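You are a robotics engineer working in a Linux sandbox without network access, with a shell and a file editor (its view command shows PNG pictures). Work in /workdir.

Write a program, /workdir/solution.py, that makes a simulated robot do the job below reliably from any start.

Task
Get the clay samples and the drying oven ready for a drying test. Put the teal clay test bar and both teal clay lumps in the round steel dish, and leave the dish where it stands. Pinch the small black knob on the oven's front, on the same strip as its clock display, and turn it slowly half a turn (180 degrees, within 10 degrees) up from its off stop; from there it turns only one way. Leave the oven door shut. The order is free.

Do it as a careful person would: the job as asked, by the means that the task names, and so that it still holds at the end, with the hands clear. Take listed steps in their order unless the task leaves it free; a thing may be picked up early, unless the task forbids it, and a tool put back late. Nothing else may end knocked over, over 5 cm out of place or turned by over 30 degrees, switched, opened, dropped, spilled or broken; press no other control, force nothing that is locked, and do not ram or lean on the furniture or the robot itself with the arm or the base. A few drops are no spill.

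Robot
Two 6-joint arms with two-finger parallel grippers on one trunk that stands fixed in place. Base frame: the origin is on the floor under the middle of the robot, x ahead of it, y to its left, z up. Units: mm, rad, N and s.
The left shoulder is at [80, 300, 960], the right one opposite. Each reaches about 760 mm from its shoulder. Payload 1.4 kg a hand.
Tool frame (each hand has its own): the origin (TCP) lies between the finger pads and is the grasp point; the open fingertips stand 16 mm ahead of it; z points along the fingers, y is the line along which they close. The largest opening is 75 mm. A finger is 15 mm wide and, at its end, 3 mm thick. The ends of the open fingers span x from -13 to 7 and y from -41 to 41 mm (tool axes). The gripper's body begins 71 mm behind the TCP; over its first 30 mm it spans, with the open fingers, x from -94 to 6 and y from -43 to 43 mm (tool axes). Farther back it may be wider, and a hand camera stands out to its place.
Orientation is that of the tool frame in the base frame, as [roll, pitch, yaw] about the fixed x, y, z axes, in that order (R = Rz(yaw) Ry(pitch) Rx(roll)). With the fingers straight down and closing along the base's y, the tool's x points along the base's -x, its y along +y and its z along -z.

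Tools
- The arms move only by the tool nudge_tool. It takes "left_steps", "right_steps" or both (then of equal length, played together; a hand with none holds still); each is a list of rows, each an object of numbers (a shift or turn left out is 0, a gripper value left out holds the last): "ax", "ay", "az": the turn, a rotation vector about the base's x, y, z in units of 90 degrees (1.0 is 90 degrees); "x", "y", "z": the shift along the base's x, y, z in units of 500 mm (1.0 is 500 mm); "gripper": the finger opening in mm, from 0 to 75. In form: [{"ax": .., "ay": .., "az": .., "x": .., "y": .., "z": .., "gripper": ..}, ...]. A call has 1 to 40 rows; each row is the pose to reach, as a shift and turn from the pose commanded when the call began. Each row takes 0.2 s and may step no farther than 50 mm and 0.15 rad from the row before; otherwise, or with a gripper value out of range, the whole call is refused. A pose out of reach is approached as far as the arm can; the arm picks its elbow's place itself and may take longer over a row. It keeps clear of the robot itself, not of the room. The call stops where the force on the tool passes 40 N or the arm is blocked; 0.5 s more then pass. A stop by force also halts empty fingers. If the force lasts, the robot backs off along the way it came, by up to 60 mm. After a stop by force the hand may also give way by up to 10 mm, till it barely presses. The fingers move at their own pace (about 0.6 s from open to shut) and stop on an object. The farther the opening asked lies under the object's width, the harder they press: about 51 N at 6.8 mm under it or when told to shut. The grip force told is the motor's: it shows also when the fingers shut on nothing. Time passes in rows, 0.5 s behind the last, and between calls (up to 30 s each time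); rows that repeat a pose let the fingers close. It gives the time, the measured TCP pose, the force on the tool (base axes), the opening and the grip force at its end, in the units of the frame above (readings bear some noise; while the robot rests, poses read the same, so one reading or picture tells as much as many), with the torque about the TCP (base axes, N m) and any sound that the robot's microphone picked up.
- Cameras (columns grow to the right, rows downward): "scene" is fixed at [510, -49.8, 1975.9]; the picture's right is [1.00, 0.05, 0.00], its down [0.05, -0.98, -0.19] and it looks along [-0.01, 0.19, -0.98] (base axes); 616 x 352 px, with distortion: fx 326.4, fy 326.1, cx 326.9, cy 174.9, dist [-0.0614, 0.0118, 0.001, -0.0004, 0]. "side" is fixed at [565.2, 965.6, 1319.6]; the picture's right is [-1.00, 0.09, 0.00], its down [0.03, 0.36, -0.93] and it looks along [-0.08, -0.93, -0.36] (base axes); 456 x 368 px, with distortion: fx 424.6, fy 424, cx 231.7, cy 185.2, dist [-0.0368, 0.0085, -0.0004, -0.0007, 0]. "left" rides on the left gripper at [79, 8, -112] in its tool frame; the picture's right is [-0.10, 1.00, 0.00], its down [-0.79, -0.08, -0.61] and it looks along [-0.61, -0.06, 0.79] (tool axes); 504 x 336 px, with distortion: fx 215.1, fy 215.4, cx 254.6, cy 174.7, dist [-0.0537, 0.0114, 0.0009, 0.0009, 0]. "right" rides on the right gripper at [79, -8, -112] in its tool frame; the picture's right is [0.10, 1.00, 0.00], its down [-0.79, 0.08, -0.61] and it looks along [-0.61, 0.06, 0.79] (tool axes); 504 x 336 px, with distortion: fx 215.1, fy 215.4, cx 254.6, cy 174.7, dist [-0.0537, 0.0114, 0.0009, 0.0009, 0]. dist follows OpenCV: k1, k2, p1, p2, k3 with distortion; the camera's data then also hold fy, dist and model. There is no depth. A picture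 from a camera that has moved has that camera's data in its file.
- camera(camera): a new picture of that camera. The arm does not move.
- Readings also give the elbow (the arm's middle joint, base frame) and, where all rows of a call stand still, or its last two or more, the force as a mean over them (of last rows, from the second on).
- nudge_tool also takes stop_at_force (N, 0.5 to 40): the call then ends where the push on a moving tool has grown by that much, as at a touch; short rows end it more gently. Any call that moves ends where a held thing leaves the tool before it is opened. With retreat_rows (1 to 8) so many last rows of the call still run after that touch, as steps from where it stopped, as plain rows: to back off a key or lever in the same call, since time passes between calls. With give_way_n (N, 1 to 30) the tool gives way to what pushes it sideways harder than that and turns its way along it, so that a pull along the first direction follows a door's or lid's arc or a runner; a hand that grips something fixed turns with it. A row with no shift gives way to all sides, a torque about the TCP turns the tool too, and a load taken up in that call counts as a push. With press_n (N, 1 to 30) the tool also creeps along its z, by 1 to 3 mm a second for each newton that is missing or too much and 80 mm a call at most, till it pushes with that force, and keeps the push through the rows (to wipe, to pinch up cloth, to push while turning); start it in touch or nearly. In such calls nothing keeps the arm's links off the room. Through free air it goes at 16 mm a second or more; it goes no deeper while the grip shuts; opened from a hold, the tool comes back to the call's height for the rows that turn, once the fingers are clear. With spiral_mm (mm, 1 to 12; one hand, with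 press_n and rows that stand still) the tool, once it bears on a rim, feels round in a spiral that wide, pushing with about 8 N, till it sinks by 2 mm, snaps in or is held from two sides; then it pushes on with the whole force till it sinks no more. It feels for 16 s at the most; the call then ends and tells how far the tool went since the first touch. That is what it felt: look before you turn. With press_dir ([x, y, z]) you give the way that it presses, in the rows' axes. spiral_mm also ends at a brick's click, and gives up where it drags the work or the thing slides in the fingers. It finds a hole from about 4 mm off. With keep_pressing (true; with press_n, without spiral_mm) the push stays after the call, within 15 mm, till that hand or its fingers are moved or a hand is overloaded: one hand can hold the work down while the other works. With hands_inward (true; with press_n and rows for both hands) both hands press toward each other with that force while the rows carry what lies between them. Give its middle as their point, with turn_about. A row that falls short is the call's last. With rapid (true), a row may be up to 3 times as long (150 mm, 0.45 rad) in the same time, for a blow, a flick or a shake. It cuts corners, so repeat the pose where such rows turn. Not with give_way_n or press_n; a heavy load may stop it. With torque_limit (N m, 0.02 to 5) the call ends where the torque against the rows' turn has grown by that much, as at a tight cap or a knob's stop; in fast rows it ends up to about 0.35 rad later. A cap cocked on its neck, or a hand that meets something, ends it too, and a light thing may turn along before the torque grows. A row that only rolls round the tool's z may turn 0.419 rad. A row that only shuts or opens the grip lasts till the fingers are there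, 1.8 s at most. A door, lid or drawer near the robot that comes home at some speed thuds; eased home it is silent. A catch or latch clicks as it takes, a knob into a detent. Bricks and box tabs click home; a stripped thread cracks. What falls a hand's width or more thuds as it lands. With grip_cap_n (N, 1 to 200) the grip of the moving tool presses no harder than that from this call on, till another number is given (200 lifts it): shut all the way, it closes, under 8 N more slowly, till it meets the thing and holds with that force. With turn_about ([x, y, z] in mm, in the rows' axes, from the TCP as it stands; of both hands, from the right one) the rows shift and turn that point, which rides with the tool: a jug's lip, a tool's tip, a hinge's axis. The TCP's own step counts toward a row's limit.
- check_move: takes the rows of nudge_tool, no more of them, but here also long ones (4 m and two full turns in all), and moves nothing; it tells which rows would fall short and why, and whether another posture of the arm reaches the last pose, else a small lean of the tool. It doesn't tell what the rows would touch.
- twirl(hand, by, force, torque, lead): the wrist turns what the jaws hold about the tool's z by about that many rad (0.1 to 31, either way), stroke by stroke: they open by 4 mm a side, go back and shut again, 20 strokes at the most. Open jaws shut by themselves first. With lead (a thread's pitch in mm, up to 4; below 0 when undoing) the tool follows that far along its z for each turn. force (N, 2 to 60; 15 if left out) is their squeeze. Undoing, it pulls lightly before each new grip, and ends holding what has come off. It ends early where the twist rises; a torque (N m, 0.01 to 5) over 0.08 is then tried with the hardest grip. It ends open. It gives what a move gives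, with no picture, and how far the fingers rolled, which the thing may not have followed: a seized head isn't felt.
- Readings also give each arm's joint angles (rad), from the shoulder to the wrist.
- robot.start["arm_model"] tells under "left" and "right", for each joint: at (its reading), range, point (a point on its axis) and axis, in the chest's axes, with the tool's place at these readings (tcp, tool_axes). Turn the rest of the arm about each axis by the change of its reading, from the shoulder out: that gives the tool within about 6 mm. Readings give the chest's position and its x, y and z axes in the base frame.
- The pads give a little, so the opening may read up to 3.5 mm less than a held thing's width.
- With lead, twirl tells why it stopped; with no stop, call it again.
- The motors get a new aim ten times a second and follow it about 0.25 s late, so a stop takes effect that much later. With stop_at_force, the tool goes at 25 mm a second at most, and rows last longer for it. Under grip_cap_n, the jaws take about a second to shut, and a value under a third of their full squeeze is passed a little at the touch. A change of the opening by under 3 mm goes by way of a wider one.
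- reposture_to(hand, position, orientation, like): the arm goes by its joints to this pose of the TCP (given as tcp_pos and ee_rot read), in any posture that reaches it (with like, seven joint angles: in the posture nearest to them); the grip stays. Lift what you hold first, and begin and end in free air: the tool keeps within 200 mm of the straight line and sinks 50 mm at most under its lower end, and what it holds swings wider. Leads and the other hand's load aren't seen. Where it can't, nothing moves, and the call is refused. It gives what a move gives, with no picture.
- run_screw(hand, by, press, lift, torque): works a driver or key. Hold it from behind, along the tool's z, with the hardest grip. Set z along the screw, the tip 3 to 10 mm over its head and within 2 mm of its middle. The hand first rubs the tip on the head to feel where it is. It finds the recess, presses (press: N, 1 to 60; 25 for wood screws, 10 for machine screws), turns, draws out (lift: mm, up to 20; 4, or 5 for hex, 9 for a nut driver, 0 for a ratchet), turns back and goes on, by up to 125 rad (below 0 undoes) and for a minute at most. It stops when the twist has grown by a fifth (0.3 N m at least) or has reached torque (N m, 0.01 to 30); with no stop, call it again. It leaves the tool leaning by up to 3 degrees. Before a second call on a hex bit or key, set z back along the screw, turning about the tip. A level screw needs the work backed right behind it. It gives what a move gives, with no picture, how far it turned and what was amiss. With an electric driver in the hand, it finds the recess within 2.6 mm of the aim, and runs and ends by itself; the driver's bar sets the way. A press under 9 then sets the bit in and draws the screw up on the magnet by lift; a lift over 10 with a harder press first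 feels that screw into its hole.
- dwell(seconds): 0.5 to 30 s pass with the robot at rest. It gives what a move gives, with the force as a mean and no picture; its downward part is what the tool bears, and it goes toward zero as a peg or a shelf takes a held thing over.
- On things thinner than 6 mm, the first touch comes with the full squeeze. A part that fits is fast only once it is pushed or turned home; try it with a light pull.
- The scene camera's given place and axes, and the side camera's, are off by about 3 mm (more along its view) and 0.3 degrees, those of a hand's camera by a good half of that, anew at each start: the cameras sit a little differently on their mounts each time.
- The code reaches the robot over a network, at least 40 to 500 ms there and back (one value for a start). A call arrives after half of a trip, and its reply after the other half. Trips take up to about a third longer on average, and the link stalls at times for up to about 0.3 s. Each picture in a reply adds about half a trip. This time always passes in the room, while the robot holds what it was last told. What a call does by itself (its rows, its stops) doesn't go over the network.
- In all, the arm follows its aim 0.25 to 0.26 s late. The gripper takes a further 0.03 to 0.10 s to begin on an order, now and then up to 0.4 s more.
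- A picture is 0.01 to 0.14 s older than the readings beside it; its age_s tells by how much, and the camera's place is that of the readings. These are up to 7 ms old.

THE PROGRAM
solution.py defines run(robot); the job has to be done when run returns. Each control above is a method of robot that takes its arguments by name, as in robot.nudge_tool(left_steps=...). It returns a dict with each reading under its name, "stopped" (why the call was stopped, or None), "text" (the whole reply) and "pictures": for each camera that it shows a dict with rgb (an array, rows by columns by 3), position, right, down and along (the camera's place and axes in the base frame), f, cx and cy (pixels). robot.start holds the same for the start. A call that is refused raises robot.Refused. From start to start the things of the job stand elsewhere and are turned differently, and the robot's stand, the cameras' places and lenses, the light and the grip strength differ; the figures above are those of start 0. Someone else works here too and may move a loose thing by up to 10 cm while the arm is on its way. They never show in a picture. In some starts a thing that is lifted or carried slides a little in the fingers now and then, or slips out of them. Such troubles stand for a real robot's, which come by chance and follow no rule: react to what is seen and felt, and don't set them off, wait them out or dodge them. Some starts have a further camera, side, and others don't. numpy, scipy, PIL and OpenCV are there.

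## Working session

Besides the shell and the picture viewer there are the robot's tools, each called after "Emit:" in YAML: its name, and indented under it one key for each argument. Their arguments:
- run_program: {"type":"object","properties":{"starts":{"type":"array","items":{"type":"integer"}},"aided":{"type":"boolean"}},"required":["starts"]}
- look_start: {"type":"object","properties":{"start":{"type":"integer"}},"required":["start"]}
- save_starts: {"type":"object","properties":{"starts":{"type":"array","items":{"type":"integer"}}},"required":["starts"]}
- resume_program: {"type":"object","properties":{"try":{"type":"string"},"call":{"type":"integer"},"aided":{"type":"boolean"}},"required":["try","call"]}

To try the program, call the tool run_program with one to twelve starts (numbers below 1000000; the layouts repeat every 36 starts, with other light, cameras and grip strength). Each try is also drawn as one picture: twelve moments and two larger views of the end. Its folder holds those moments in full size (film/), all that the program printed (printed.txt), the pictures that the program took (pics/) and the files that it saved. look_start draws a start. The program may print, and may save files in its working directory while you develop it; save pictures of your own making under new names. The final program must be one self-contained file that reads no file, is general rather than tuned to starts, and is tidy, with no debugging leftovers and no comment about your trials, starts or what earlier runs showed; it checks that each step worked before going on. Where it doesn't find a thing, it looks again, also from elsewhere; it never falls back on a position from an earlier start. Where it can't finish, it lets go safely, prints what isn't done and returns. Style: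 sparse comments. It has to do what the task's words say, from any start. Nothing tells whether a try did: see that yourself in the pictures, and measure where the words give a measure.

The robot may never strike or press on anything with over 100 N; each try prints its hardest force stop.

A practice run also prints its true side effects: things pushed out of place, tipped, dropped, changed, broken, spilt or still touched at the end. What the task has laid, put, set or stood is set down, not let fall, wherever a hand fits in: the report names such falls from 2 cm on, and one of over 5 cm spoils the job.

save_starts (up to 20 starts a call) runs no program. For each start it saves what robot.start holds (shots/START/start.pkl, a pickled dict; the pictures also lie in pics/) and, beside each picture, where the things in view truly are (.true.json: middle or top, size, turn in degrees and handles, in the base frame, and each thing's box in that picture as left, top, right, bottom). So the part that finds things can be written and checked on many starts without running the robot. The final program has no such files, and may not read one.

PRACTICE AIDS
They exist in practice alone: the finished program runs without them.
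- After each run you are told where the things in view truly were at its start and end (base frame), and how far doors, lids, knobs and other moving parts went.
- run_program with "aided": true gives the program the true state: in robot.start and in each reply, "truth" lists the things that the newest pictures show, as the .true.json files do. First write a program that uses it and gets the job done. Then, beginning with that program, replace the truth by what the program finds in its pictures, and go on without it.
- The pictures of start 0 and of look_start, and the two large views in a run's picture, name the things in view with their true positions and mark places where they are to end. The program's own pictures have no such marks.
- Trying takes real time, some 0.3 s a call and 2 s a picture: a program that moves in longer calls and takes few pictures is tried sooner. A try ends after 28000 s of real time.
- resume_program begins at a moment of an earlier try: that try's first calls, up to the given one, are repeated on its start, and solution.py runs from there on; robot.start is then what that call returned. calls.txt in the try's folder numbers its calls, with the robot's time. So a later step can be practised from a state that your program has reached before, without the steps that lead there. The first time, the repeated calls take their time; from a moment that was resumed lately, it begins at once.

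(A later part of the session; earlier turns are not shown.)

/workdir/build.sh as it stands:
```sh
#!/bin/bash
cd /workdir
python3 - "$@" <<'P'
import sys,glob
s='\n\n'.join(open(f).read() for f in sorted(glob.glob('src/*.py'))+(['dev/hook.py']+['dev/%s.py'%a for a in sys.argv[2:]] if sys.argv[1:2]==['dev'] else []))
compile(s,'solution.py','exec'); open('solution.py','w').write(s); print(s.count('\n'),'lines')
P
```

```bash
cd /workdir && cat src/4_motion.py src/1_geometry.py
```

```text
class Trouble(Exception):
    """A step did not work out."""


class Arm:
    """Moves an arm by its true joint angles, leading each joint by its sag and its friction."""

    FRICTION = rad([0.2, 0.75, 0.42, 0.33, 0.3, 0.27])
    SAG_UNDER_BAR = rad([0, -0.55, -0.15, -0.6, 0, 0])

    def __init__(self, robot, belief, hand):
        self.robot, self.belief, self.hand = robot, belief, hand
        self.sag = np.zeros(6)
        self.weight = 0.0
        self.load = None
        self.calibrated = False
        self.read(robot.start)
        self.anchor()

    def read(self, reply):
        self.reading = j = reply[self.hand + "_joint angles"]
        side = 1 if self.hand == "right" else -1
        self.joints = np.array([side * j[0], j[1], j[3], j[4], side * (np.pi / 2 - j[5]), side * j[6]])
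        self.width = reply[self.hand + "_gripper_width"]

    @property
    def q(self):
        return self.joints + self.belief.offset(self.hand)

    @property
    def pose(self):
        return forward(self.hand, self.q)

    @property
    def front(self):
        """The outline of the load, or else of the fingers."""
        p, R = self.pose
        fingers = np.r_[finger_points(self.width, 1), finger_points(self.width, -1)]
        return p + (fingers if self.load is None else self.load) @ R.T

    def lead(self, joints, way):
        reach = np.linalg.norm((forward(self.hand, joints)[0] - ARM_BASE[self.hand])[:2])
        return self.sag + self.weight * self.SAG_UNDER_BAR + way * self.FRICTION * (1, reach / 550, 1, 1, 1, 1)

    def bent(self, joints):
        """Keeps the elbow from full stretch, where one more millimetre would throw it straight."""
        nearest = inverse(self.hand, *forward(self.hand, joints), nearest=True)
        return np.where(joints[..., 2:3] < Q_LOW[2], nearest, joints)

    def anchor(self):
        """Rows count from the last command: this commands the pose in which the arm stands."""
        self.aim = self.bent(self.joints)
        p, R = forward(self.hand, self.aim)
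        with suppress(self.robot.Refused):
            self.read(self.robot.reposture_to(hand=self.hand, position=p.tolist(), like=self.reading,
                                              orientation=Rotation.from_matrix(R).as_euler("xyz").tolist()))

    def send(self, aims, opening=None, **options):
        """Sends joint aims as the rows of one call; False if the robot found one of them out of reach."""
        p, R = forward(self.hand, np.vstack([self.aim, aims]))
        steps = np.c_[(p[1:] - p[0]) / 500, turn_between(R[0], R[1:]) / (np.pi / 2)]
        grip = {} if opening is None else {"gripper": float(np.clip(opening, 0, OPEN))}
        rows = [dict(zip(("x", "y", "z", "ax", "ay", "az"), step), **grip) for step in steps.tolist()]
        try:
            reply, before = self.robot.nudge_tool(**{self.hand + "_steps": rows}, **options), self.joints
        except self.robot.Refused as refusal:
            raise Trouble(f"a move of the {self.hand} arm was refused ({refusal})") from refusal
        self.read(reply)
        self.belief.moved(self.hand, self.joints - before)
        self.aim = self.joints if reply["stopped"] else aims[-1]
        reached = not any("out of reach" in key for key in reply)
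        if not reached:
            self.anchor()
        if self.load is not None and (self.width < 15 or "left the tool" in str(reply["stopped"])):
            self.load, self.weight = None, 0.0
            raise Trouble(f"the {self.hand} hand has lost its load")
        if reply["stopped"]:
            raise Trouble(f"the {self.hand} arm was stopped ({reply['stopped']})")
        return reached

    def play(self, aims, opening=None):
        """Splits aims into short rows. Near full stretch a quick elbow makes the hand stray from its readings."""
        rows = [self.aim]
        for aim in self.bent(aims):
            pair = np.array([rows[-1], aim])
            parts = max(self.effort(pair, 330)[0] / 45, 5 * np.ptp(1 / np.sin((np.maximum(pair[:, 2], 0.45) - BEND) / 2)))
            rows.extend(np.linspace(*pair, int(parts) + 2)[1:])
        return all(self.send(chunk, opening) for chunk in np.array_split(np.array(rows[1:]), (len(rows) + 38) // 40))

    def grip(self, opening, force=200):
        self.send(np.tile(self.bent(self.aim), (4, 1)), opening, grip_cap_n=force)

    def follow(self, path, speed, opening=None):
        """Eases along a path of joint angles, at up to speed mm/s."""
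        if not np.isfinite(path).all():
            raise Trouble(f"a pose is out of the {self.hand} arm's reach")
        time = np.r_[0, np.cumsum(np.maximum(self.effort(path, 300), 250 * abs(np.diff(path, axis=0)).max(1)))] / speed
        s = np.linspace(0, 1, int(np.ceil(1.4 * time[-1] / 0.2)) + 2)[1:]
        eased = (s - 0.4 * np.sin(2 * np.pi * s) / (2 * np.pi)) * time[-1]
        goals = np.array([np.interp(eased, time, joint) for joint in path.T]).T - self.belief.offset(self.hand)
        aims, at, way, start = [self.aim], self.joints, np.zeros(6), self.joints
        for goal in goals:
            moving = abs(goal - at) > 2e-3
            way, at = np.where(moving, np.sign(goal - at), way), np.where(moving, goal, at)
            aims.append(np.where(moving, goal + self.lead(goal, way), aims[-1]))
        if not self.play(np.array(aims[1:]), opening):
            raise Trouble(f"the {self.hand} arm fell short")
        surprise = np.clip(self.aim - self.joints - self.lead(self.joints, way), -0.012, 0.012)
        self.sag += 0.35 * surprise * (way * (self.joints - start) > 0.03)

    def effort(self, path, lever):
        p, R = forward(self.hand, path)
        return np.maximum(np.linalg.norm(np.diff(p, axis=0), axis=1), lever * np.linalg.norm(turn_between(R[:-1], R[1:]), axis=1))

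    def line(self, p, R, speed, opening=None):
        (p0, R0), s = self.pose, np.linspace(0, 1, 9)[:, None]
        turns = Rotation.from_rotvec(s * turn_between(R0, R)).as_matrix()
        self.follow(inverse(self.hand, p0 + s * (p - p0), turns @ R0, nearest=True), speed, opening)

    def miss(self, p, R, q=None):
        """How far the tool is from a pose, with turns counted as millimetres too."""
        at, axes = forward(self.hand, self.q if q is None else q)
        return np.concatenate([p - at, 90 * turn_between(axes, R)], -1)

    def step(self, p, R):
        """A short, damped move towards a pose, which takes up most of the joints' friction."""
        def damped(J, miss):
            return np.linalg.solve(J.T @ J + 30**2 * np.eye(6), J.T @ miss)

        miss = self.miss(p, R)
        J = (miss - self.miss(p, R, self.q + 1e-4 * np.eye(6))).T / 1e-4
        bend = max(damped(J, miss)[2], Q_LOW[2] - self.aim[2]) * ELBOW
        change = bend + damped(J * (1 - ELBOW), miss - J @ bend)
        # Near full stretch a lag of the elbow hardly shifts the tool and is no sign of friction.
        lag = (self.aim[2] - self.joints[2]) * (self.aim[2] < 0.7)
        at = self.joints + (lag - np.clip(lag, -0.012, 0.012)) * STRETCHING
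        way = np.sign(change) * (abs(change) * np.linalg.norm(J, axis=0) > 0.7)
        slack = way * np.clip(way * (at + self.lead(at, 0.8 * way) - self.aim), 0, 1.8 * self.FRICTION)
        aim = np.clip(self.aim + 0.95 * change + slack, *(at + change + self.lead(at, 0) + d for d in (-0.035, 0.035)))
        self.play(np.linspace(self.aim, aim, 3 + int(self.effort(np.array([self.aim, aim]), 330)[0] / 12))[1:])

    def press(self, p, R):
        """Leans lightly towards a pose that lies beyond a surface."""
        for _ in range(2):
            self.step(p, R)

    def settle(self, p, R, tolerance, tries=4):
        """Corrects what friction has left of a move, and gives the distance that remains."""
        for _ in range(tries):
            if np.linalg.norm(self.miss(p, R)) < tolerance:
                break
            self.step(p, R)
        return np.linalg.norm(self.miss(p, R))

    def approach(self, p, R, tolerance):
        """Goes to a pose in short steps and stops where it is held up. Gives the distance left."""
        start = self.pose[0]
        for goal in np.linspace(start, p, int(np.linalg.norm(p - start) / 11) + 2)[1:]:
            self.step(goal, R)
            if self.settle(goal, R, 5, 2) > 7:
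                return np.linalg.norm(self.miss(p, R))
        return self.settle(p, R, tolerance, 2)
"""Puts the clay bar and both lumps in the steel dish and turns the oven's knob half a turn."""
import copy
import itertools
from collections import namedtuple
from contextlib import suppress

import cv2
import numpy as np
from scipy.spatial.transform import Rotation

rad = np.radians
X, Y, Z = np.eye(3)
HANDS = ("left", "right")
LUMPS = ("first lump", "second lump")
KINDS = (("bar",), LUMPS)
CLAY = ("bar",) + LUMPS

# The workplace in the oven's frame: origin on the floor under the knob's root, x into the oven.
BENCH_Z, BENCH_FRONT, BENCH_END, WALL_Y = 900.0, -227.0, -158.6, -355.0
KNOB_Z, KNOB_R, KNOB_BODY, KNOB_FIN = 972.0, 16.6, 15.2, 25.4
STRIP = ((0, 600), (-85, 407), (900, 1028))
DOOR = ((-10, 600), (-85, 407), (1028, 1476))
HANDLE = ((-71, 0), (-55, -35), (1158, 1354))
SCALE = ((20, 450), (560, 900), (900, 1010))
KNOB = ((-KNOB_FIN, 0), (-KNOB_R, KNOB_R), (KNOB_Z - KNOB_R, KNOB_Z + KNOB_R))
BENCH = ((BENCH_FRONT, 600), (BENCH_END, 2000), (0, BENCH_Z))
BAR = ((-50, 50), (-15, 15), (BENCH_Z, BENCH_Z + 25))
LUMP_R, LUMP_H = 21.0, 24.0
DISH_R, DISH_FLOOR_R, DISH_H, DISH_FLOOR = 74.0, 64.0, 42.0, 13.0

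# Joints in this order: azimuth, shoulder, elbow, wrist pitch, wrist swing, roll.
UPPER, FORE, BEND, WRIST, SHOULDER = 264.0, 252.3, 0.2402, 73.8, 20.0
WRIST_TO_TCP = np.array([44.1, 0.0, 166.5])
ARM_BASE = {"left": np.array([60.0, 300.0, 960.0]), "right": np.array([60.0, -300.0, 960.0])}
Q_LOW = np.array([-2.4, -1.4, 0.52, -1.43, -1.43, -1.93])
Q_HIGH = np.array([2.4, 1.95, 2.9, 1.43, 1.43, 1.93])
ELBOW, STRETCHING = np.eye(6)[2], np.array([0, -0.5, 1, -0.5, 0, 0])
FOLDED = np.array([0, -0.55, 2.3, 0.25, 0, 0])
TRUNK = ((-200, 150), (-420, 420), (0, 920))
MAST = ((-100, 40), (-40, 40), (0, 2000))
PINCH = np.array([-1.0, 0.0, 8.0])
OPEN = 75.0


def rot(axis, angle):
    """Rotation matrices about a unit axis for an array of angles."""
    k = np.cross(np.eye(3), axis)
    a = np.asarray(angle, float)[..., None, None]
    return np.eye(3) + np.sin(a) * k + (1 - np.cos(a)) * (k @ k)


def apply(R, v):
    return (R @ np.asarray(v, float)[..., None])[..., 0]


def turn_between(R0, R1):
    return Rotation.from_matrix(R1 @ np.swapaxes(R0, -1, -2)).as_rotvec()


def wrap(angle, period=2 * np.pi):
    return (angle + period / 2) % period - period / 2


def grid(*axes):
    return [a.ravel() for a in np.meshgrid(*axes, indexing="ij")]


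def corners(*spans):
    return np.array(list(itertools.product(*spans)), float)


def ring(radius, z, n):
    a = np.arange(n) * 2 * np.pi / n
    return np.c_[radius * np.cos(a), radius * np.sin(a), np.full(n, z)]


def tool(heading, tilt, lean=0.0):
    """Fingers down, tilted towards the heading, then leant sideways about the heading."""
    return rot(Z, heading) @ rot(X, lean) @ rot(Y, np.pi - np.asarray(tilt))


def links(hand, q):
    """Elbow, wrist pitch joint, wrist centre, and the axes of the link between the last two."""
    az, q2, q3, q4 = np.moveaxis(q, -1, 0)[:4]
    out = apply(rot(Z, az), X)

    def along(a):
        return out * np.sin(a)[..., None] + Z * np.cos(a)[..., None]

    elbow = ARM_BASE[hand] + SHOULDER * out + UPPER * along(q2)
    pitch = elbow + FORE * along(q2 + q3 - BEND)
    return elbow, pitch, pitch + WRIST * along(q2 + q3 + q4), rot(Z, az) @ rot(Y, q2 + q3 + q4)


def forward(hand, q):
    _, _, centre, axes = links(hand, q)
    R = axes @ rot(X, -q[..., 4]) @ rot(Z, q[..., 5])
    return centre + apply(R, WRIST_TO_TCP), R


def inverse(hand, p, R, nearest=False):
    """Joints for tool poses; where out of reach, nan or the stretched arm that comes nearest."""
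    w = p - apply(R, WRIST_TO_TCP) - ARM_BASE[hand]
    az = np.arctan2(w[..., 1], w[..., 0])
    A = rot(Z, -az) @ R
    swing = np.arcsin(np.clip(A[..., 1, 2], -1, 1))
    pitch = np.arctan2(A[..., 0, 2], A[..., 2, 2]) % (2 * np.pi)
    B = rot(X, swing) @ rot(Y, -pitch) @ A
    r = np.hypot(w[..., 0], w[..., 1]) - SHOULDER - WRIST * np.sin(pitch)
    h = w[..., 2] - WRIST * np.cos(pitch)
    c = (r * r + h * h - UPPER**2 - FORE**2) / (2 * UPPER * FORE)
    e = np.arccos(np.clip(c, -1, np.cos(Q_LOW[2] - BEND)) if nearest else np.where(abs(c) <= 1, c, np.nan))
    q2 = np.arctan2(r, h) - np.arctan2(FORE * np.sin(e), UPPER + FORE * np.cos(e))
    return np.stack([az, q2, e + BEND, pitch - q2 - e - BEND, swing,
                     np.arctan2(B[..., 1, 0], B[..., 0, 0])], -1)


# A finger's outline in the tool frame: x, z and its thickness there.
FINGER = np.array([[7, 16, 3], [-5, 16, 3], [7, 4, 4], [-16, 5, 4], [7, -9, 6], [-30, -9, 6],
                   [7, -21, 12], [7, -33, 17], [-48, -26, 10], [7, -45, 23], [-66, -40, 13],
                   [7, -65, 23], [-40, -65, 23], [-80, -50, 12], [-94, -57, 12], [-94, -66, 12]], float)
# The rest of the hand as spheres: x, y, z, radius.
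BODY = np.array([[x, y, z, 3] for x in (-91, 3) for y in (-41, 0, 41) for z in (-68, -90)]
                + [[-44, 0, z, 31] for z in (-100, -130, -160, -190)] + [[-84, 0, -102, 14]]
                + [[x, 4, -120, 8] for x in (0, 20, 40, 60)]
                + [[x, y, z, 1] for x, z in ((70, -119), (88, -105), (103, -124), (84, -138))
                   for y in (-4, 20)], float)


def finger_points(width, side):
    x, z, thick = FINGER.T
    return np.r_[np.c_[x, np.full_like(x, side * width / 2), z], np.c_[x, side * (width / 2 + thick), z]]


def arm_spheres(hand, q, width):
    """Centres (..., n, 3) and radii of the spheres that cover an arm, and how sure each place is."""
    p, R = forward(hand, q)
    elbow, pitch, centre, axes = links(hand, q)
    body = BODY[:, :3] * (1, 1 if hand == "left" else -1, 1)
    local = np.r_[finger_points(width, 1), finger_points(width, -1), body]
    motor = [centre + apply(axes, (x, 0, 0)) for x in (-55, -70)]
    arm = np.stack(motor + [pitch] + [pitch + f * (elbow - pitch) for f in (0.25, 0.5, 0.75, 1)], -2)
    points = np.concatenate([p[..., None, :] + local @ np.swapaxes(R, -1, -2), arm], -2)
    radii = np.r_[np.zeros(4 * len(FINGER)), BODY[:, 3], 44, 42, 48, 45, 45, 50, 55]
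    doubt = np.r_[1.5 + 0.033 * np.hypot(local[:, 0], local[:, 2] - 10), np.full(7, 7.0)]
    return points, radii, doubt


def box_distance(P, box):
    d = np.stack([np.maximum(lo - P[..., i], P[..., i] - hi) for i, (lo, hi) in enumerate(box)])
    return np.linalg.norm(np.maximum(d, 0), axis=0) + np.minimum(d.max(0), 0)


def frame(place):
    """Axes and origin for a place: x, y, yaw, rise above the bench, and pitch."""
    R, pivot = rot(Z, place[2]) @ rot(Y, place[4]), (BENCH_Z + 12) * Z
    return R, (place[0], place[1], place[3]) + pivot - R @ pivot


def into(P, place):
    R, origin = frame(place)
    return (P - origin) @ R


def out_of(P, place):
    R, origin = frame(place)
    return np.asarray(P, float) @ R.T + origin


def thing_distance(P, name, place):
    """Distance of points to the dish's wall or to a piece of clay."""
    if name == "bar":
        return box_distance(into(P, place), BAR)
    r, h = np.hypot(P[..., 0] - place[0], P[..., 1] - place[1]), P[..., 2] - BENCH_Z - place[3]
    if name == "dish":
        foot, slope = DISH_FLOOR_R - 1, DISH_R - DISH_FLOOR_R
        f = np.clip(((r - foot) * slope + h * DISH_H) / (slope**2 + DISH_H**2), 0, 1)
        return np.hypot(r - foot - f * slope, h - f * DISH_H) - 1.5
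    return np.hypot(np.maximum(r - LUMP_R + LUMP_H / 2, 0), h - LUMP_H / 2) - LUMP_H / 2


def spine(name, place, dish):
    """Points along a piece, and how far each is from the dish's middle."""
    along = np.linspace(-46, 46, 24) if name == "bar" else np.zeros(1)
    return along, np.linalg.norm(out_of(np.outer(along, X) + BENCH_Z * Z, place)[:, :2] - dish[:2], axis=1)


def lies_in(name, place, dish):
    far = spine(name, place, dish)[1].max()
    return far < DISH_R - 4 if name == "bar" else far < DISH_FLOOR_R and place[3] < 2 * DISH_FLOOR


def resting(name, place, dish):
    """Completes a place seen from above by the rise and pitch that the dish's floor and rim give it."""
    along, r = spine(name, place, dish)
    if r.min() > DISH_FLOOR_R:
        return place
    ground = np.select([r < DISH_R - 4, r < DISH_R + 3], [DISH_FLOOR, DISH_H], 0)
    pitch = np.linspace(-0.7, 0.7, 29)
    rise = (ground + np.outer(np.tan(pitch), along)).max(1)
    k = np.argmin(rise + abs(pitch))
    return np.r_[place[:3], rise[k], pitch[k]]
```

```bash
cd /workdir && cat dev/summ.py dev/hook.py && ./build.sh dev
```

```text
import sys,os,re,pickle,numpy as np
for run in sorted(os.listdir('/workdir/runs'),key=lambda r:(r[:3],int(r[9:]))):
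    if not any(run.startswith(a) for a in sys.argv[1:]): continue
    t=open(f'/workdir/runs/{run}/trace.txt').read()
    print(run,'picks',len(re.findall(r'^#\d+ t\d+ pick',t,re.M)),'rakes',len(re.findall(r'^#\d+ t\d+ rake',t,re.M)),'recall',t.count('RECALLED'),t.strip().split('\n')[-1])
    L=t.split('\n')
    for i,l in enumerate(L):
        if l.startswith(('Setback','Not done','Traceback')): print('     line',i,l[:150])
import pickle, sys, time, traceback
np.set_printoptions(precision=1, suppress=True, linewidth=200)
class Spy:
    def __init__(s, robot):
        s.r, s.start, s.Refused, s.log, s.n, s.truth, s.clock = robot, robot.start, robot.Refused, [('start', None, robot.start)], 0, {}, 0
        s.note(robot.start)
    def note(s, rd):
        s.clock = rd.get('clock', s.clock)
        k = 0
        for t in rd.get('truth') or []:
            n = t['name']
            if n == 'clay lump': n += str(k); k += 1
            s.truth[n] = t
    def __getattr__(s, name):
        def call(**kw):
            rd = getattr(s.r, name)(**kw); s.n += 1
            s.log.append((name, kw, {k: v for k, v in rd.items() if k != 'text'})); s.note(rd)
            if name == 'nudge_tool':
                h = 'left' if 'left_steps' in kw else 'right'
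                if any('out of reach' in k for k in rd): print('Setback? OUT OF REACH', s.n, [v for k, v in rd.items() if 'out of reach' in k])
                if VERBOSE or rd['stopped']: print('      #%d t%.0f %s rows %d tcp' % (s.n, s.clock, h[0], len(kw[h + '_steps'])), np.array(rd[h + '_tcp_pos']), 'F', np.array(rd[h + '_ft_force']), 'w', rd[h + '_gripper_width'], rd[h + '_finger_force'], rd['stopped'] or '', rd.get('sounds', '') or '')
            return rd
        return call
VERBOSE = True
def short(x):
    if isinstance(x, Arm): return x.hand
    if isinstance(x, View): return 'view:' + x.name
    if isinstance(x, Transfer): return 'T(%.1f %s %s t%.0f l%.0f s%d o%d h%.0f %s)' % (x.merit, x.name, x.hand, *np.degrees(x.hold[:2]), *x.hold[2:], np.degrees(x.heading), x.spot)
    if isinstance(x, Rake): return 'Rake(%.1f %s %s %s z%s pull%s)' % (x.merit, x.name, x.hand, x.p, x.R[:, 2] * 10, x.pull)
    if isinstance(x, dict): return '{' + ' '.join('%s:%s' % (str(k)[:4], short(v)) for k, v in sorted(x.items())) + '}'
    if isinstance(x, (float, np.floating)): return '%.2f' % x
    if isinstance(x, (list, tuple)): return '[' + ' '.join(map(short, x)) + ']'
    if isinstance(x, np.ndarray) and x.ndim > 1: return 'arr'
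    if isinstance(x, Belief): return ''
    return str(x)
def trace(owner, name, before=True, after=None):
    f = owner[name] if isinstance(owner, dict) else getattr(owner, name)
    def g(*a, **k):
        args = ' '.join(short(x) for x in (a if isinstance(owner, dict) else a[1:]))
        if before: print('#%d t%.0f %s(%s)' % (SPY.n, SPY.clock, name, args))
        r = f(*a, **k)
        if not before or r is not None or after: print('   #%d %s(%s) -> %s %s' % (SPY.n, name, args, short(r), after(*a) if after else ''))
        return r
    if isinstance(owner, dict): owner[name] = g
    else: setattr(owner, name, g)
def truths(*a):
    return 'TRUE ' + ' '.join('%s%s' % (n.split()[-1], t['centre'] + [t.get('yaw'), t.get('tilt')] if 'dial' not in n else t.get('now')) for n, t in SPY.truth.items() if n[:4] in ('clay', 'stee'))
def stock(job, *a):
    return short({n: job.belief[n] * (1, 1, 57.3, 1, 57.3) for n in job.belief.known}) + ' in ' + short(list(job.contents)) + '\n      ' + truths()
for n in ('calibrate', 'turn_knob', 'let_go', 'look_out', 'rake'): trace(Job, n)
for n in ('survey', 'pick', 'set_down'): trace(Job, n, True, stock)
trace(Job, 'read_knob', False, lambda j, *a: 'deg %.1f true %s' % (np.degrees(j.belief.knob_angle), [t.get('now') for n, t in SPY.truth.items() if 'dial' in n]))
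_recall = Job.recall
def recall(j):
    k = set(j.clay); _recall(j)
    if set(j.clay) != k: print('   RECALLED', set(j.clay) - k)
Job.recall = recall
trace(Belief, 'observe', False, lambda b, v: ('off %s tcp %s' % (np.degrees(b.offset(v.name)), forward(v.name, v.joints[v.name] + b.offset(v.name))[0] - forward(v.name, v.joints[v.name])[0])) if v.name in HANDS else '')
trace(Arm, 'approach', False, lambda a, p, *r: 'err %s sag %s' % (a.pose[0] - p, np.degrees(a.sag)))
OBS = []
def keep_observe(f):
    def g(b, v, *a, **k):
        fr, callers = sys._getframe(1), []
        while fr: callers.append(fr.f_code.co_name); fr = fr.f_back
        n = max(i for i, l in enumerate(SPY.log) if l[0] == 'camera' and l[1]['camera'] == v.name)
        e = dict(n=n, name=v.name, x=b.x.copy(), P=b.P.copy(), slot=b.slot, known=set(b.known), knob=b.knob_angle, joints=v.joints, widths=v.widths, loads=v.loads, truth=dict(SPY.truth), callers=callers)
        e['res'] = f(b, v, *a, **k); e['x1'], e['P1'] = b.x.copy(), b.P.copy(); OBS.append(e)
        return e['res']
    return g
Belief.observe = keep_observe(Belief.observe)
def keep_send(f):
    def g(arm, *a, **k):
        try: return f(arm, *a, **k)
        finally:
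            if arm.load is not None and arm.width > 15 and SPY.truth:
                p, R = arm.pose
                t = min((t for n, t in SPY.truth.items() if 'clay' in n), key=lambda t: np.linalg.norm(np.array(t['centre']) - p))
                d = np.array(t['centre']) - p; h = np.arctan2(R[1, 2], R[0, 2])
                print('         held', t['name'][5:], (d @ rot(Z, h)), 'tilt', t.get('tilt'), 'z', t['centre'][2])
    return g
Arm.send = keep_send(Arm.send)
for n in ('find_dish', 'find_clay', 'plan_strokes'): trace(globals(), n, False)
real_run = run
def run(robot):
    global SPY
    out = sys.stdout
    if not globals().get('REPLAY'): sys.stdout = open('trace.txt', 'w')
    SPY = Spy(robot); t = time.process_time()
    try:
        real_run(SPY)
    except Exception:
        traceback.print_exc(file=sys.stdout); print(traceback.format_exc()[-300:], file=out)
    finally:
        print('END calls %d clock %.0f cpu %.0f' % (SPY.n, SPY.clock, time.process_time() - t)); sys.stdout.flush(); sys.stdout = out
        if not globals().get('REPLAY'): pickle.dump(SPY.log, open('log.pkl', 'wb')); pickle.dump(OBS, open('obs.pkl', 'wb'))
1702 lines
```

Emit:
run_program:
  starts: [216,217,218,219,220,221,222,223,224,225,226,227]

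```text
start 216: the program ran to its end; ended at 272 s after 146 calls; force stops 0; side effects: none; picture: runs/037_start216/film.png
truly, at the start (base frame, mm): clay test bar middle [668.0, 248.0, 912.0], turned -40.0 degrees; steel parts dish middle [623.0, 13.0, 921.0], turned -36.0 degrees; clay lump middle [560.0, 253.0, 909.0], turned -79.0 degrees; clay lump middle [607.0, 454.0, 910.0], turned 19.0 degrees; drying oven heat dial middle [704.0, -190.0, 972.0], turned to 0.0 degrees (shut 0.0, open 270.0); bench scale tare button middle [776.0, 470.0, 964.0], slid to -0.0 (shut 0.0, open 2.0)
truly, at the end (base frame, mm): clay test bar middle [626.0, 31.0, 926.0], turned -12.0 degrees; steel parts dish middle [621.0, 11.0, 921.0], turned -32.0 degrees; clay lump middle [639.0, -24.0, 923.0], turned -91.0 degrees; clay lump middle [602.0, -26.0, 924.0], turned 31.0 degrees; drying oven heat dial middle [704.0, -190.0, 972.0], turned to 179.6 degrees (shut 0.0, open 270.0); bench scale tare button middle [776.0, 470.0, 964.0], slid to -0.0 (shut 0.0, open 2.0)
truly, parts that move: drying oven heat dial turns from 0 (shut) to 270 (open) degrees: 0 at the start, 0 to 179.6 on the way, 179.6 at the end; bench scale tare button slides from 0 (shut) to 2 (open) mm: -0 at the start, -0 to -0 on the way, -0 at the end; drying oven door turns from 0 (shut) to 110 (open) degrees: 0 at the start, 0 to 0 on the way, 0 at the end

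start 217: the program ran to its end; ended at 368 s after 237 calls; force stops 0; side effects: none; picture: runs/037_start217/film.png
truly, at the start (base frame, mm): clay test bar middle [646.0, 100.0, 912.0], turned -179.0 degrees; steel parts dish middle [584.0, -72.0, 921.0], turned 19.0 degrees; clay lump middle [641.0, 193.0, 909.0], turned 32.0 degrees; clay lump middle [565.0, 203.0, 910.0], turned 156.0 degrees; drying oven heat dial middle [704.0, -190.0, 972.0], turned to 0.0 degrees (shut 0.0, open 270.0)
truly, at the end (base frame, mm): clay test bar middle [588.0, -55.0, 926.0], turned 165.0 degrees; steel parts dish middle [582.0, -72.0, 921.0], turned 22.0 degrees; clay lump middle [594.0, -107.0, 923.0], turned -21.0 degrees; clay lump middle [547.0, -93.0, 924.0], turned 169.0 degrees; drying oven heat dial middle [704.0, -190.0, 972.0], turned to 179.9 degrees (shut 0.0, open 270.0)
truly, parts that move: drying oven heat dial turns from 0 (shut) to 270 (open) degrees: 0 at the start, 0 to 179.9 on the way, 179.9 at the end; drying oven door turns from 0 (shut) to 110 (open) degrees: 0 at the start, 0 to 0 on the way, 0 at the end; bench scale tare button slides from 0 (shut) to 2 (open) mm: -0 at the start, -0 to -0 on the way, -0 at the end

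start 218: the program ran to its end; ended at 350 s after 167 calls; force stops 0; side effects: none; picture: runs/037_start218/film.png
truly, at the start (base frame, mm): clay test bar middle [448.0, 515.0, 912.0], turned -22.0 degrees; steel parts dish middle [586.0, 268.0, 921.0], turned -29.0 degrees; clay lump middle [253.0, 601.0, 909.0], turned -22.0 degrees; clay lump middle [321.0, 626.0, 910.0], turned 31.0 degrees; drying oven heat dial middle [667.0, 328.0, 972.0], turned to 0.0 degrees (shut 0.0, open 270.0); bench scale tare button middle [252.0, 846.0, 964.0], slid to -0.0 (shut 0.0, open 2.0)
truly, at the end (base frame, mm): clay test bar middle [596.0, 284.0, 926.0], turned -8.0 degrees; steel parts dish middle [593.0, 264.0, 921.0], turned -27.0 degrees; clay lump middle [575.0, 238.0, 923.0], turned -32.0 degrees; clay lump middle [624.0, 238.0, 924.0], turned 21.0 degrees; drying oven heat dial middle [667.0, 328.0, 972.0], turned to 180.5 degrees (shut 0.0, open 270.0); bench scale tare button middle [252.0, 846.0, 964.0], slid to -0.0 (shut 0.0, open 2.0)
truly, parts that move: drying oven heat dial turns from 0 (shut) to 270 (open) degrees: 0 at the start, 0 to 181 on the way, 180.5 at the end; bench scale tare button slides from 0 (shut) to 2 (open) mm: -0 at the start, -0 to -0 on the way, -0 at the end; drying oven door turns from 0 (shut) to 110 (open) degrees: 0 at the start, 0 to 0 on the way, -0 at the end

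start 219: the program ran to its end; ended at 602 s after 293 calls; force stops 0; side effects: clay lump was let fall 4 cm into its place; picture: runs/037_start219/film.png
truly, at the start (base frame, mm): clay test bar middle [583.0, 104.0, 912.0], turned -157.0 degrees; steel parts dish middle [581.0, -92.0, 921.0], turned -20.0 degrees; clay lump middle [655.0, 350.0, 909.0], turned 9.0 degrees; clay lump middle [667.0, 223.0, 910.0], turned 109.0 degrees; drying oven heat dial middle [704.0, -190.0, 972.0], turned to 0.0 degrees (shut 0.0, open 270.0); bench scale tare button middle [776.0, 470.0, 964.0], slid to -0.0 (shut 0.0, open 2.0)
truly, at the end (base frame, mm): clay test bar middle [587.0, -111.0, 926.0], turned -159.0 degrees; steel parts dish middle [580.0, -91.0, 921.0], turned -22.0 degrees; clay lump middle [603.0, -61.0, 923.0], turned -23.0 degrees; clay lump middle [556.0, -59.0, 924.0], turned 91.0 degrees; drying oven heat dial middle [704.0, -190.0, 972.0], turned to 179.6 degrees (shut 0.0, open 270.0); bench scale tare button middle [776.0, 470.0, 964.0], slid to -0.0 (shut 0.0, open 2.0)
truly, parts that move: drying oven heat dial turns from 0 (shut) to 270 (open) degrees: 0 at the start, 0 to 179.6 on the way, 179.6 at the end; bench scale tare button slides from 0 (shut) to 2 (open) mm: -0 at the start, -0 to -0 on the way, -0 at the end; drying oven door turns from 0 (shut) to 110 (open) degrees: 0 at the start, 0 to 0 on the way, 0 at the end

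start 220: the program ran to its end; ended at 320 s after 185 calls; force stops 0; side effects: none; picture: runs/037_start220/film.png
truly, at the start (base frame, mm): clay test bar middle [538.0, 26.0, 912.0], turned 9.0 degrees; steel parts dish middle [575.0, -222.0, 921.0], turned 8.0 degrees; clay lump middle [646.0, 281.0, 909.0], turned 76.0 degrees; clay lump middle [653.0, 147.0, 910.0], turned 129.0 degrees; drying oven heat dial middle [704.0, -190.0, 972.0], turned to 0.0 degrees (shut 0.0, open 270.0); bench scale tare button middle [776.0, 470.0, 964.0], slid to -0.0 (shut 0.0, open 2.0)
truly, at the end (base frame, mm): clay test bar middle [569.0, -233.0, 926.0], turned -1.0 degrees; steel parts dish middle [574.0, -221.0, 921.0], turned 6.0 degrees; clay lump middle [591.0, -185.0, 923.0], turned -13.0 degrees; clay lump middle [547.0, -192.0, 924.0], turned 7.0 degrees; drying oven heat dial middle [704.0, -190.0, 972.0], turned to 180.7 degrees (shut 0.0, open 270.0); bench scale tare button middle [776.0, 470.0, 964.0], slid to -0.0 (shut 0.0, open 2.0)
truly, parts that move: drying oven heat dial turns from 0 (shut) to 270 (open) degrees: 0 at the start, 0 to 180.7 on the way, 180.7 at the end; bench scale tare button slides from 0 (shut) to 2 (open) mm: -0 at the start, -0 to -0 on the way, -0 at the end; drying oven door turns from 0 (shut) to 110 (open) degrees: 0 at the start, 0 to 0 on the way, 0 at the end

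start 221: the program ran to its end; ended at 363 s after 169 calls; force stops 0; side effects: none; picture: runs/037_start221/film.png
truly, at the start (base frame, mm): clay test bar middle [587.0, 85.0, 912.0], turned 172.0 degrees; steel parts dish middle [620.0, -86.0, 921.0], turned -59.0 degrees; clay lump middle [553.0, 180.0, 909.0], turned 146.0 degrees; clay lump middle [543.0, 289.0, 910.0], turned 82.0 degrees; drying oven heat dial middle [704.0, -290.0, 972.0], turned to 0.0 degrees (shut 0.0, open 270.0); bench scale tare button middle [776.0, 370.0, 964.0], slid to -0.0 (shut 0.0, open 2.0)
truly, at the end (base frame, mm): clay test bar middle [621.0, -68.0, 926.0], turned 178.0 degrees; steel parts dish middle [620.0, -89.0, 921.0], turned -63.0 degrees; clay lump middle [604.0, -113.0, 923.0], turned -178.0 degrees; clay lump middle [644.0, -123.0, 924.0], turned 51.0 degrees; drying oven heat dial middle [704.0, -290.0, 972.0], turned to 179.4 degrees (shut 0.0, open 270.0); bench scale tare button middle [776.0, 370.0, 964.0], slid to -0.0 (shut 0.0, open 2.0); drying oven door middle [721.0, -133.0, 1255.0], turned to 0.0 degrees (shut 0.0, open 110.0)
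truly, parts that move: drying oven heat dial turns from 0 (shut) to 270 (open) degrees: 0 at the start, 0 to 179.4 on the way, 179.4 at the end; bench scale tare button slides from 0 (shut) to 2 (open) mm: -0 at the start, -0 to -0 on the way, -0 at the end; drying oven door turns from 0 (shut) to 110 (open) degrees: 0 at the start, 0 to 0 on the way, 0 at the end

start 222: the program ran to its end; ended at 398 s after 196 calls; force stops 0; side effects: none; picture: runs/037_start222/film.png
truly, at the start (base frame, mm): clay test bar middle [660.0, 60.0, 912.0], turned -123.0 degrees; steel parts dish middle [563.0, -130.0, 921.0], turned -88.0 degrees; clay lump middle [572.0, 150.0, 909.0], turned -33.0 degrees; clay lump middle [539.0, 261.0, 910.0], turned -77.0 degrees; drying oven heat dial middle [704.0, -240.0, 972.0], turned to 0.0 degrees (shut 0.0, open 270.0); bench scale tare button middle [776.0, 420.0, 964.0], slid to -0.0 (shut 0.0, open 2.0)
truly, at the end (base frame, mm): clay test bar middle [550.0, -114.0, 926.0], turned -154.0 degrees; steel parts dish middle [559.0, -133.0, 921.0], turned -84.0 degrees; clay lump middle [593.0, -154.0, 923.0], turned -39.0 degrees; clay lump middle [539.0, -164.0, 924.0], turned -121.0 degrees; drying oven heat dial middle [704.0, -240.0, 972.0], turned to 179.5 degrees (shut 0.0, open 270.0); bench scale tare button middle [776.0, 420.0, 964.0], slid to -0.0 (shut 0.0, open 2.0); drying oven door middle [721.0, -83.0, 1255.0], turned to 0.0 degrees (shut 0.0, open 110.0)
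truly, parts that move: drying oven heat dial turns from 0 (shut) to 270 (open) degrees: 0 at the start, 0 to 179.5 on the way, 179.5 at the end; bench scale tare button slides from 0 (shut) to 2 (open) mm: -0 at the start, -0 to -0 on the way, -0 at the end; drying oven door turns from 0 (shut) to 110 (open) degrees: 0 at the start, 0 to 0 on the way, 0 at the end

start 223: the program ran to its end; ended at 399 s after 194 calls; force stops 0; side effects: none; picture: runs/037_start223/film.png
truly, at the start (base frame, mm): clay test bar middle [673.0, 202.0, 912.0], turned 5.0 degrees; steel parts dish middle [626.0, -132.0, 921.0], turned -102.0 degrees; clay lump middle [565.0, 181.0, 909.0], turned -49.0 degrees; clay lump middle [572.0, 332.0, 910.0], turned -50.0 degrees; drying oven heat dial middle [704.0, -240.0, 972.0], turned to 0.0 degrees (shut 0.0, open 270.0); bench scale tare button middle [776.0, 420.0, 964.0], slid to -0.0 (shut 0.0, open 2.0)
truly, at the end (base frame, mm): clay test bar middle [631.0, -147.0, 926.0], turned 9.0 degrees; steel parts dish middle [627.0, -127.0, 921.0], turned -100.0 degrees; clay lump middle [604.0, -109.0, 923.0], turned -77.0 degrees; clay lump middle [635.0, -92.0, 924.0], turned -51.0 degrees; drying oven heat dial middle [704.0, -240.0, 972.0], turned to 179.6 degrees (shut 0.0, open 270.0); bench scale tare button middle [776.0, 420.0, 964.0], slid to -0.0 (shut 0.0, open 2.0); drying oven door middle [721.0, -83.0, 1255.0], turned to 0.0 degrees (shut 0.0, open 110.0)
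truly, parts that move: drying oven heat dial turns from 0 (shut) to 270 (open) degrees: 0 at the start, 0 to 179.6 on the way, 179.6 at the end; bench scale tare button slides from 0 (shut) to 2 (open) mm: -0 at the start, -0 to -0 on the way, -0 at the end; drying oven door turns from 0 (shut) to 110 (open) degrees: 0 at the start, 0 to 0 on the way, 0 at the end

start 224: the program ran to its end; ended at 449 s after 238 calls; force stops 0; side effects: none; picture: runs/037_start224/film.png
truly, at the start (base frame, mm): clay test bar middle [560.0, 6.0, 912.0], turned 117.0 degrees; steel parts dish middle [607.0, -194.0, 921.0], turned 56.0 degrees; clay lump middle [644.0, 118.0, 909.0], turned 149.0 degrees; clay lump middle [685.0, 326.0, 910.0], turned -49.0 degrees; drying oven heat dial middle [704.0, -190.0, 972.0], turned to 0.0 degrees (shut 0.0, open 270.0); bench scale tare button middle [776.0, 470.0, 964.0], slid to -0.0 (shut 0.0, open 2.0)
truly, at the end (base frame, mm): clay test bar middle [612.0, -174.0, 926.0], turned 172.0 degrees; steel parts dish middle [609.0, -196.0, 921.0], turned 58.0 degrees; clay lump middle [588.0, -215.0, 923.0], turned 178.0 degrees; clay lump middle [622.0, -228.0, 924.0], turned -74.0 degrees; drying oven heat dial middle [704.0, -190.0, 972.0], turned to 179.9 degrees (shut 0.0, open 270.0); bench scale tare button middle [776.0, 470.0, 964.0], slid to -0.0 (shut 0.0, open 2.0)
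truly, parts that move: drying oven heat dial turns from 0 (shut) to 270 (open) degrees: 0 at the start, 0 to 179.9 on the way, 179.9 at the end; bench scale tare button slides from 0 (shut) to 2 (open) mm: -0 at the start, -0 to -0 on the way, -0 at the end; drying oven door turns from 0 (shut) to 110 (open) degrees: 0 at the start, 0 to 0 on the way, 0 at the end

start 225: the program ran to its end; ended at 287 s after 187 calls; force stops 0; side effects: none; picture: runs/037_start225/film.png
truly, at the start (base frame, mm): clay test bar middle [541.0, 47.0, 912.0], turned 174.0 degrees; steel parts dish middle [583.0, -180.0, 921.0], turned 153.0 degrees; clay lump middle [513.0, 203.0, 909.0], turned 113.0 degrees; clay lump middle [656.0, 355.0, 910.0], turned -139.0 degrees; drying oven heat dial middle [704.0, -290.0, 972.0], turned to 0.0 degrees (shut 0.0, open 270.0); bench scale tare button middle [776.0, 370.0, 964.0], slid to -0.0 (shut 0.0, open 2.0)
truly, at the end (base frame, mm): clay test bar middle [587.0, -187.0, 926.0], turned -157.0 degrees; steel parts dish middle [582.0, -175.0, 921.0], turned 160.0 degrees; clay lump middle [546.0, -163.0, 923.0], turned 26.0 degrees; clay lump middle [581.0, -142.0, 924.0], turned -128.0 degrees; drying oven heat dial middle [704.0, -290.0, 972.0], turned to 180.2 degrees (shut 0.0, open 270.0); bench scale tare button middle [776.0, 370.0, 964.0], slid to -0.0 (shut 0.0, open 2.0); drying oven door middle [721.0, -133.0, 1255.0], turned to 0.0 degrees (shut 0.0, open 110.0)
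truly, parts that move: drying oven heat dial turns from 0 (shut) to 270 (open) degrees: 0 at the start, 0 to 180.2 on the way, 180.2 at the end; bench scale tare button slides from 0 (shut) to 2 (open) mm: -0 at the start, -0 to -0 on the way, -0 at the end; drying oven door turns from 0 (shut) to 110 (open) degrees: 0 at the start, 0 to 0 on the way, 0 at the end

start 226: the program ran to its end; ended at 267 s after 156 calls; force stops 0; side effects: none; picture: runs/037_start226/film.png
truly, at the start (base frame, mm): clay test bar middle [524.0, 119.0, 912.0], turned -143.0 degrees; steel parts dish middle [585.0, -75.0, 921.0], turned 160.0 degrees; clay lump middle [616.0, 245.0, 909.0], turned 103.0 degrees; clay lump middle [667.0, 224.0, 910.0], turned -86.0 degrees; drying oven heat dial middle [704.0, -190.0, 972.0], turned to 0.0 degrees (shut 0.0, open 270.0); bench scale tare button middle [776.0, 470.0, 964.0], slid to -0.0 (shut 0.0, open 2.0)
truly, at the end (base frame, mm): clay test bar middle [575.0, -61.0, 926.0], turned -151.0 degrees; steel parts dish middle [585.0, -79.0, 921.0], turned 159.0 degrees; clay lump middle [586.0, -118.0, 923.0], turned 74.0 degrees; clay lump middle [616.0, -87.0, 924.0], turned -73.0 degrees; drying oven heat dial middle [704.0, -190.0, 972.0], turned to 180.4 degrees (shut 0.0, open 270.0); bench scale tare button middle [776.0, 470.0, 964.0], slid to -0.0 (shut 0.0, open 2.0)
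truly, parts that move: drying oven heat dial turns from 0 (shut) to 270 (open) degrees: 0 at the start, 0 to 180.4 on the way, 180.4 at the end; bench scale tare button slides from 0 (shut) to 2 (open) mm: -0 at the start, -0 to -0 on the way, -0 at the end; drying oven door turns from 0 (shut) to 110 (open) degrees: 0 at the start, 0 to 0 on the way, 0 at the end

start 227: the program ran to its end; ended at 363 s after 221 calls; force stops 0; side effects: none; picture: runs/037_start227/film.png
truly, at the start (base frame, mm): clay test bar middle [563.0, 131.0, 912.0], turned -55.0 degrees; steel parts dish middle [561.0, -162.0, 921.0], turned -72.0 degrees; clay lump middle [542.0, 237.0, 909.0], turned 95.0 degrees; clay lump middle [673.0, 333.0, 910.0], turned 78.0 degrees; drying oven heat dial middle [704.0, -290.0, 972.0], turned to 0.0 degrees (shut 0.0, open 270.0); bench scale tare button middle [776.0, 370.0, 964.0], slid to -0.0 (shut 0.0, open 2.0)
truly, at the end (base frame, mm): clay test bar middle [565.0, -145.0, 926.0], turned -13.0 degrees; steel parts dish middle [561.0, -162.0, 921.0], turned -72.0 degrees; clay lump middle [541.0, -179.0, 923.0], turned 113.0 degrees; clay lump middle [581.0, -200.0, 924.0], turned -7.0 degrees; drying oven heat dial middle [704.0, -290.0, 972.0], turned to 180.3 degrees (shut 0.0, open 270.0); bench scale tare button middle [776.0, 370.0, 964.0], slid to -0.0 (shut 0.0, open 2.0); drying oven door middle [721.0, -133.0, 1255.0], turned to 0.0 degrees (shut 0.0, open 110.0)
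truly, parts that move: drying oven heat dial turns from 0 (shut) to 270 (open) degrees: 0 at the start, 0 to 180.3 on the way, 180.3 at the end; bench scale tare button slides from 0 (shut) to 2 (open) mm: -0 at the start, -0 to -0 on the way, -0 at the end; drying oven door turns from 0 (shut) to 110 (open) degrees: 0 at the start, 0 to 0 on the way, 0 at the end
```

```bash
cd /workdir && python3 dev/summ.py 037
```

```text
037_start216 picks 3 rakes 0 recall 0 END calls 146 clock 271 cpu 21
037_start217 picks 7 rakes 0 recall 0 END calls 237 clock 367 cpu 34
     line 130 Setback: the left hand has lost its load.
     line 171 Setback: the left arm has no free way with its load.
     line 251 Setback: the second lump slides in the fingers.
037_start218 picks 3 rakes 0 recall 0 END calls 167 clock 349 cpu 27
037_start219 picks 6 rakes 0 recall 0 END calls 293 clock 601 cpu 49
     line 44 Setback: the right hand has lost its load.
     line 148 Setback: the left hand has lost its load.
     line 295 Setback: the first lump cannot be set down.
037_start220 picks 5 rakes 0 recall 0 END calls 185 clock 320 cpu 31
037_start221 picks 4 rakes 0 recall 0 END calls 169 clock 362 cpu 24
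037_start222 picks 5 rakes 0 recall 0 END calls 196 clock 397 cpu 32
     line 41 Setback: the right hand has lost its load.
     line 173 Setback: the dish is not seen where it was.
037_start223 picks 5 rakes 0 recall 0 END calls 194 clock 398 cpu 31
037_start224 picks 6 rakes 0 recall 0 END calls 238 clock 448 cpu 37
037_start225 picks 5 rakes 0 recall 0 END calls 187 clock 287 cpu 31
     line 45 Setback: the right hand has lost its load.
037_start226 picks 4 rakes 0 recall 0 END calls 156 clock 267 cpu 27
037_start227 picks 7 rakes 0 recall 0 END calls 221 clock 363 cpu 38
     line 194 Setback: the left arm was stopped (stopped in row 1 (left hand): the held thing left the tool; the commanded pose is now the measured one).
```

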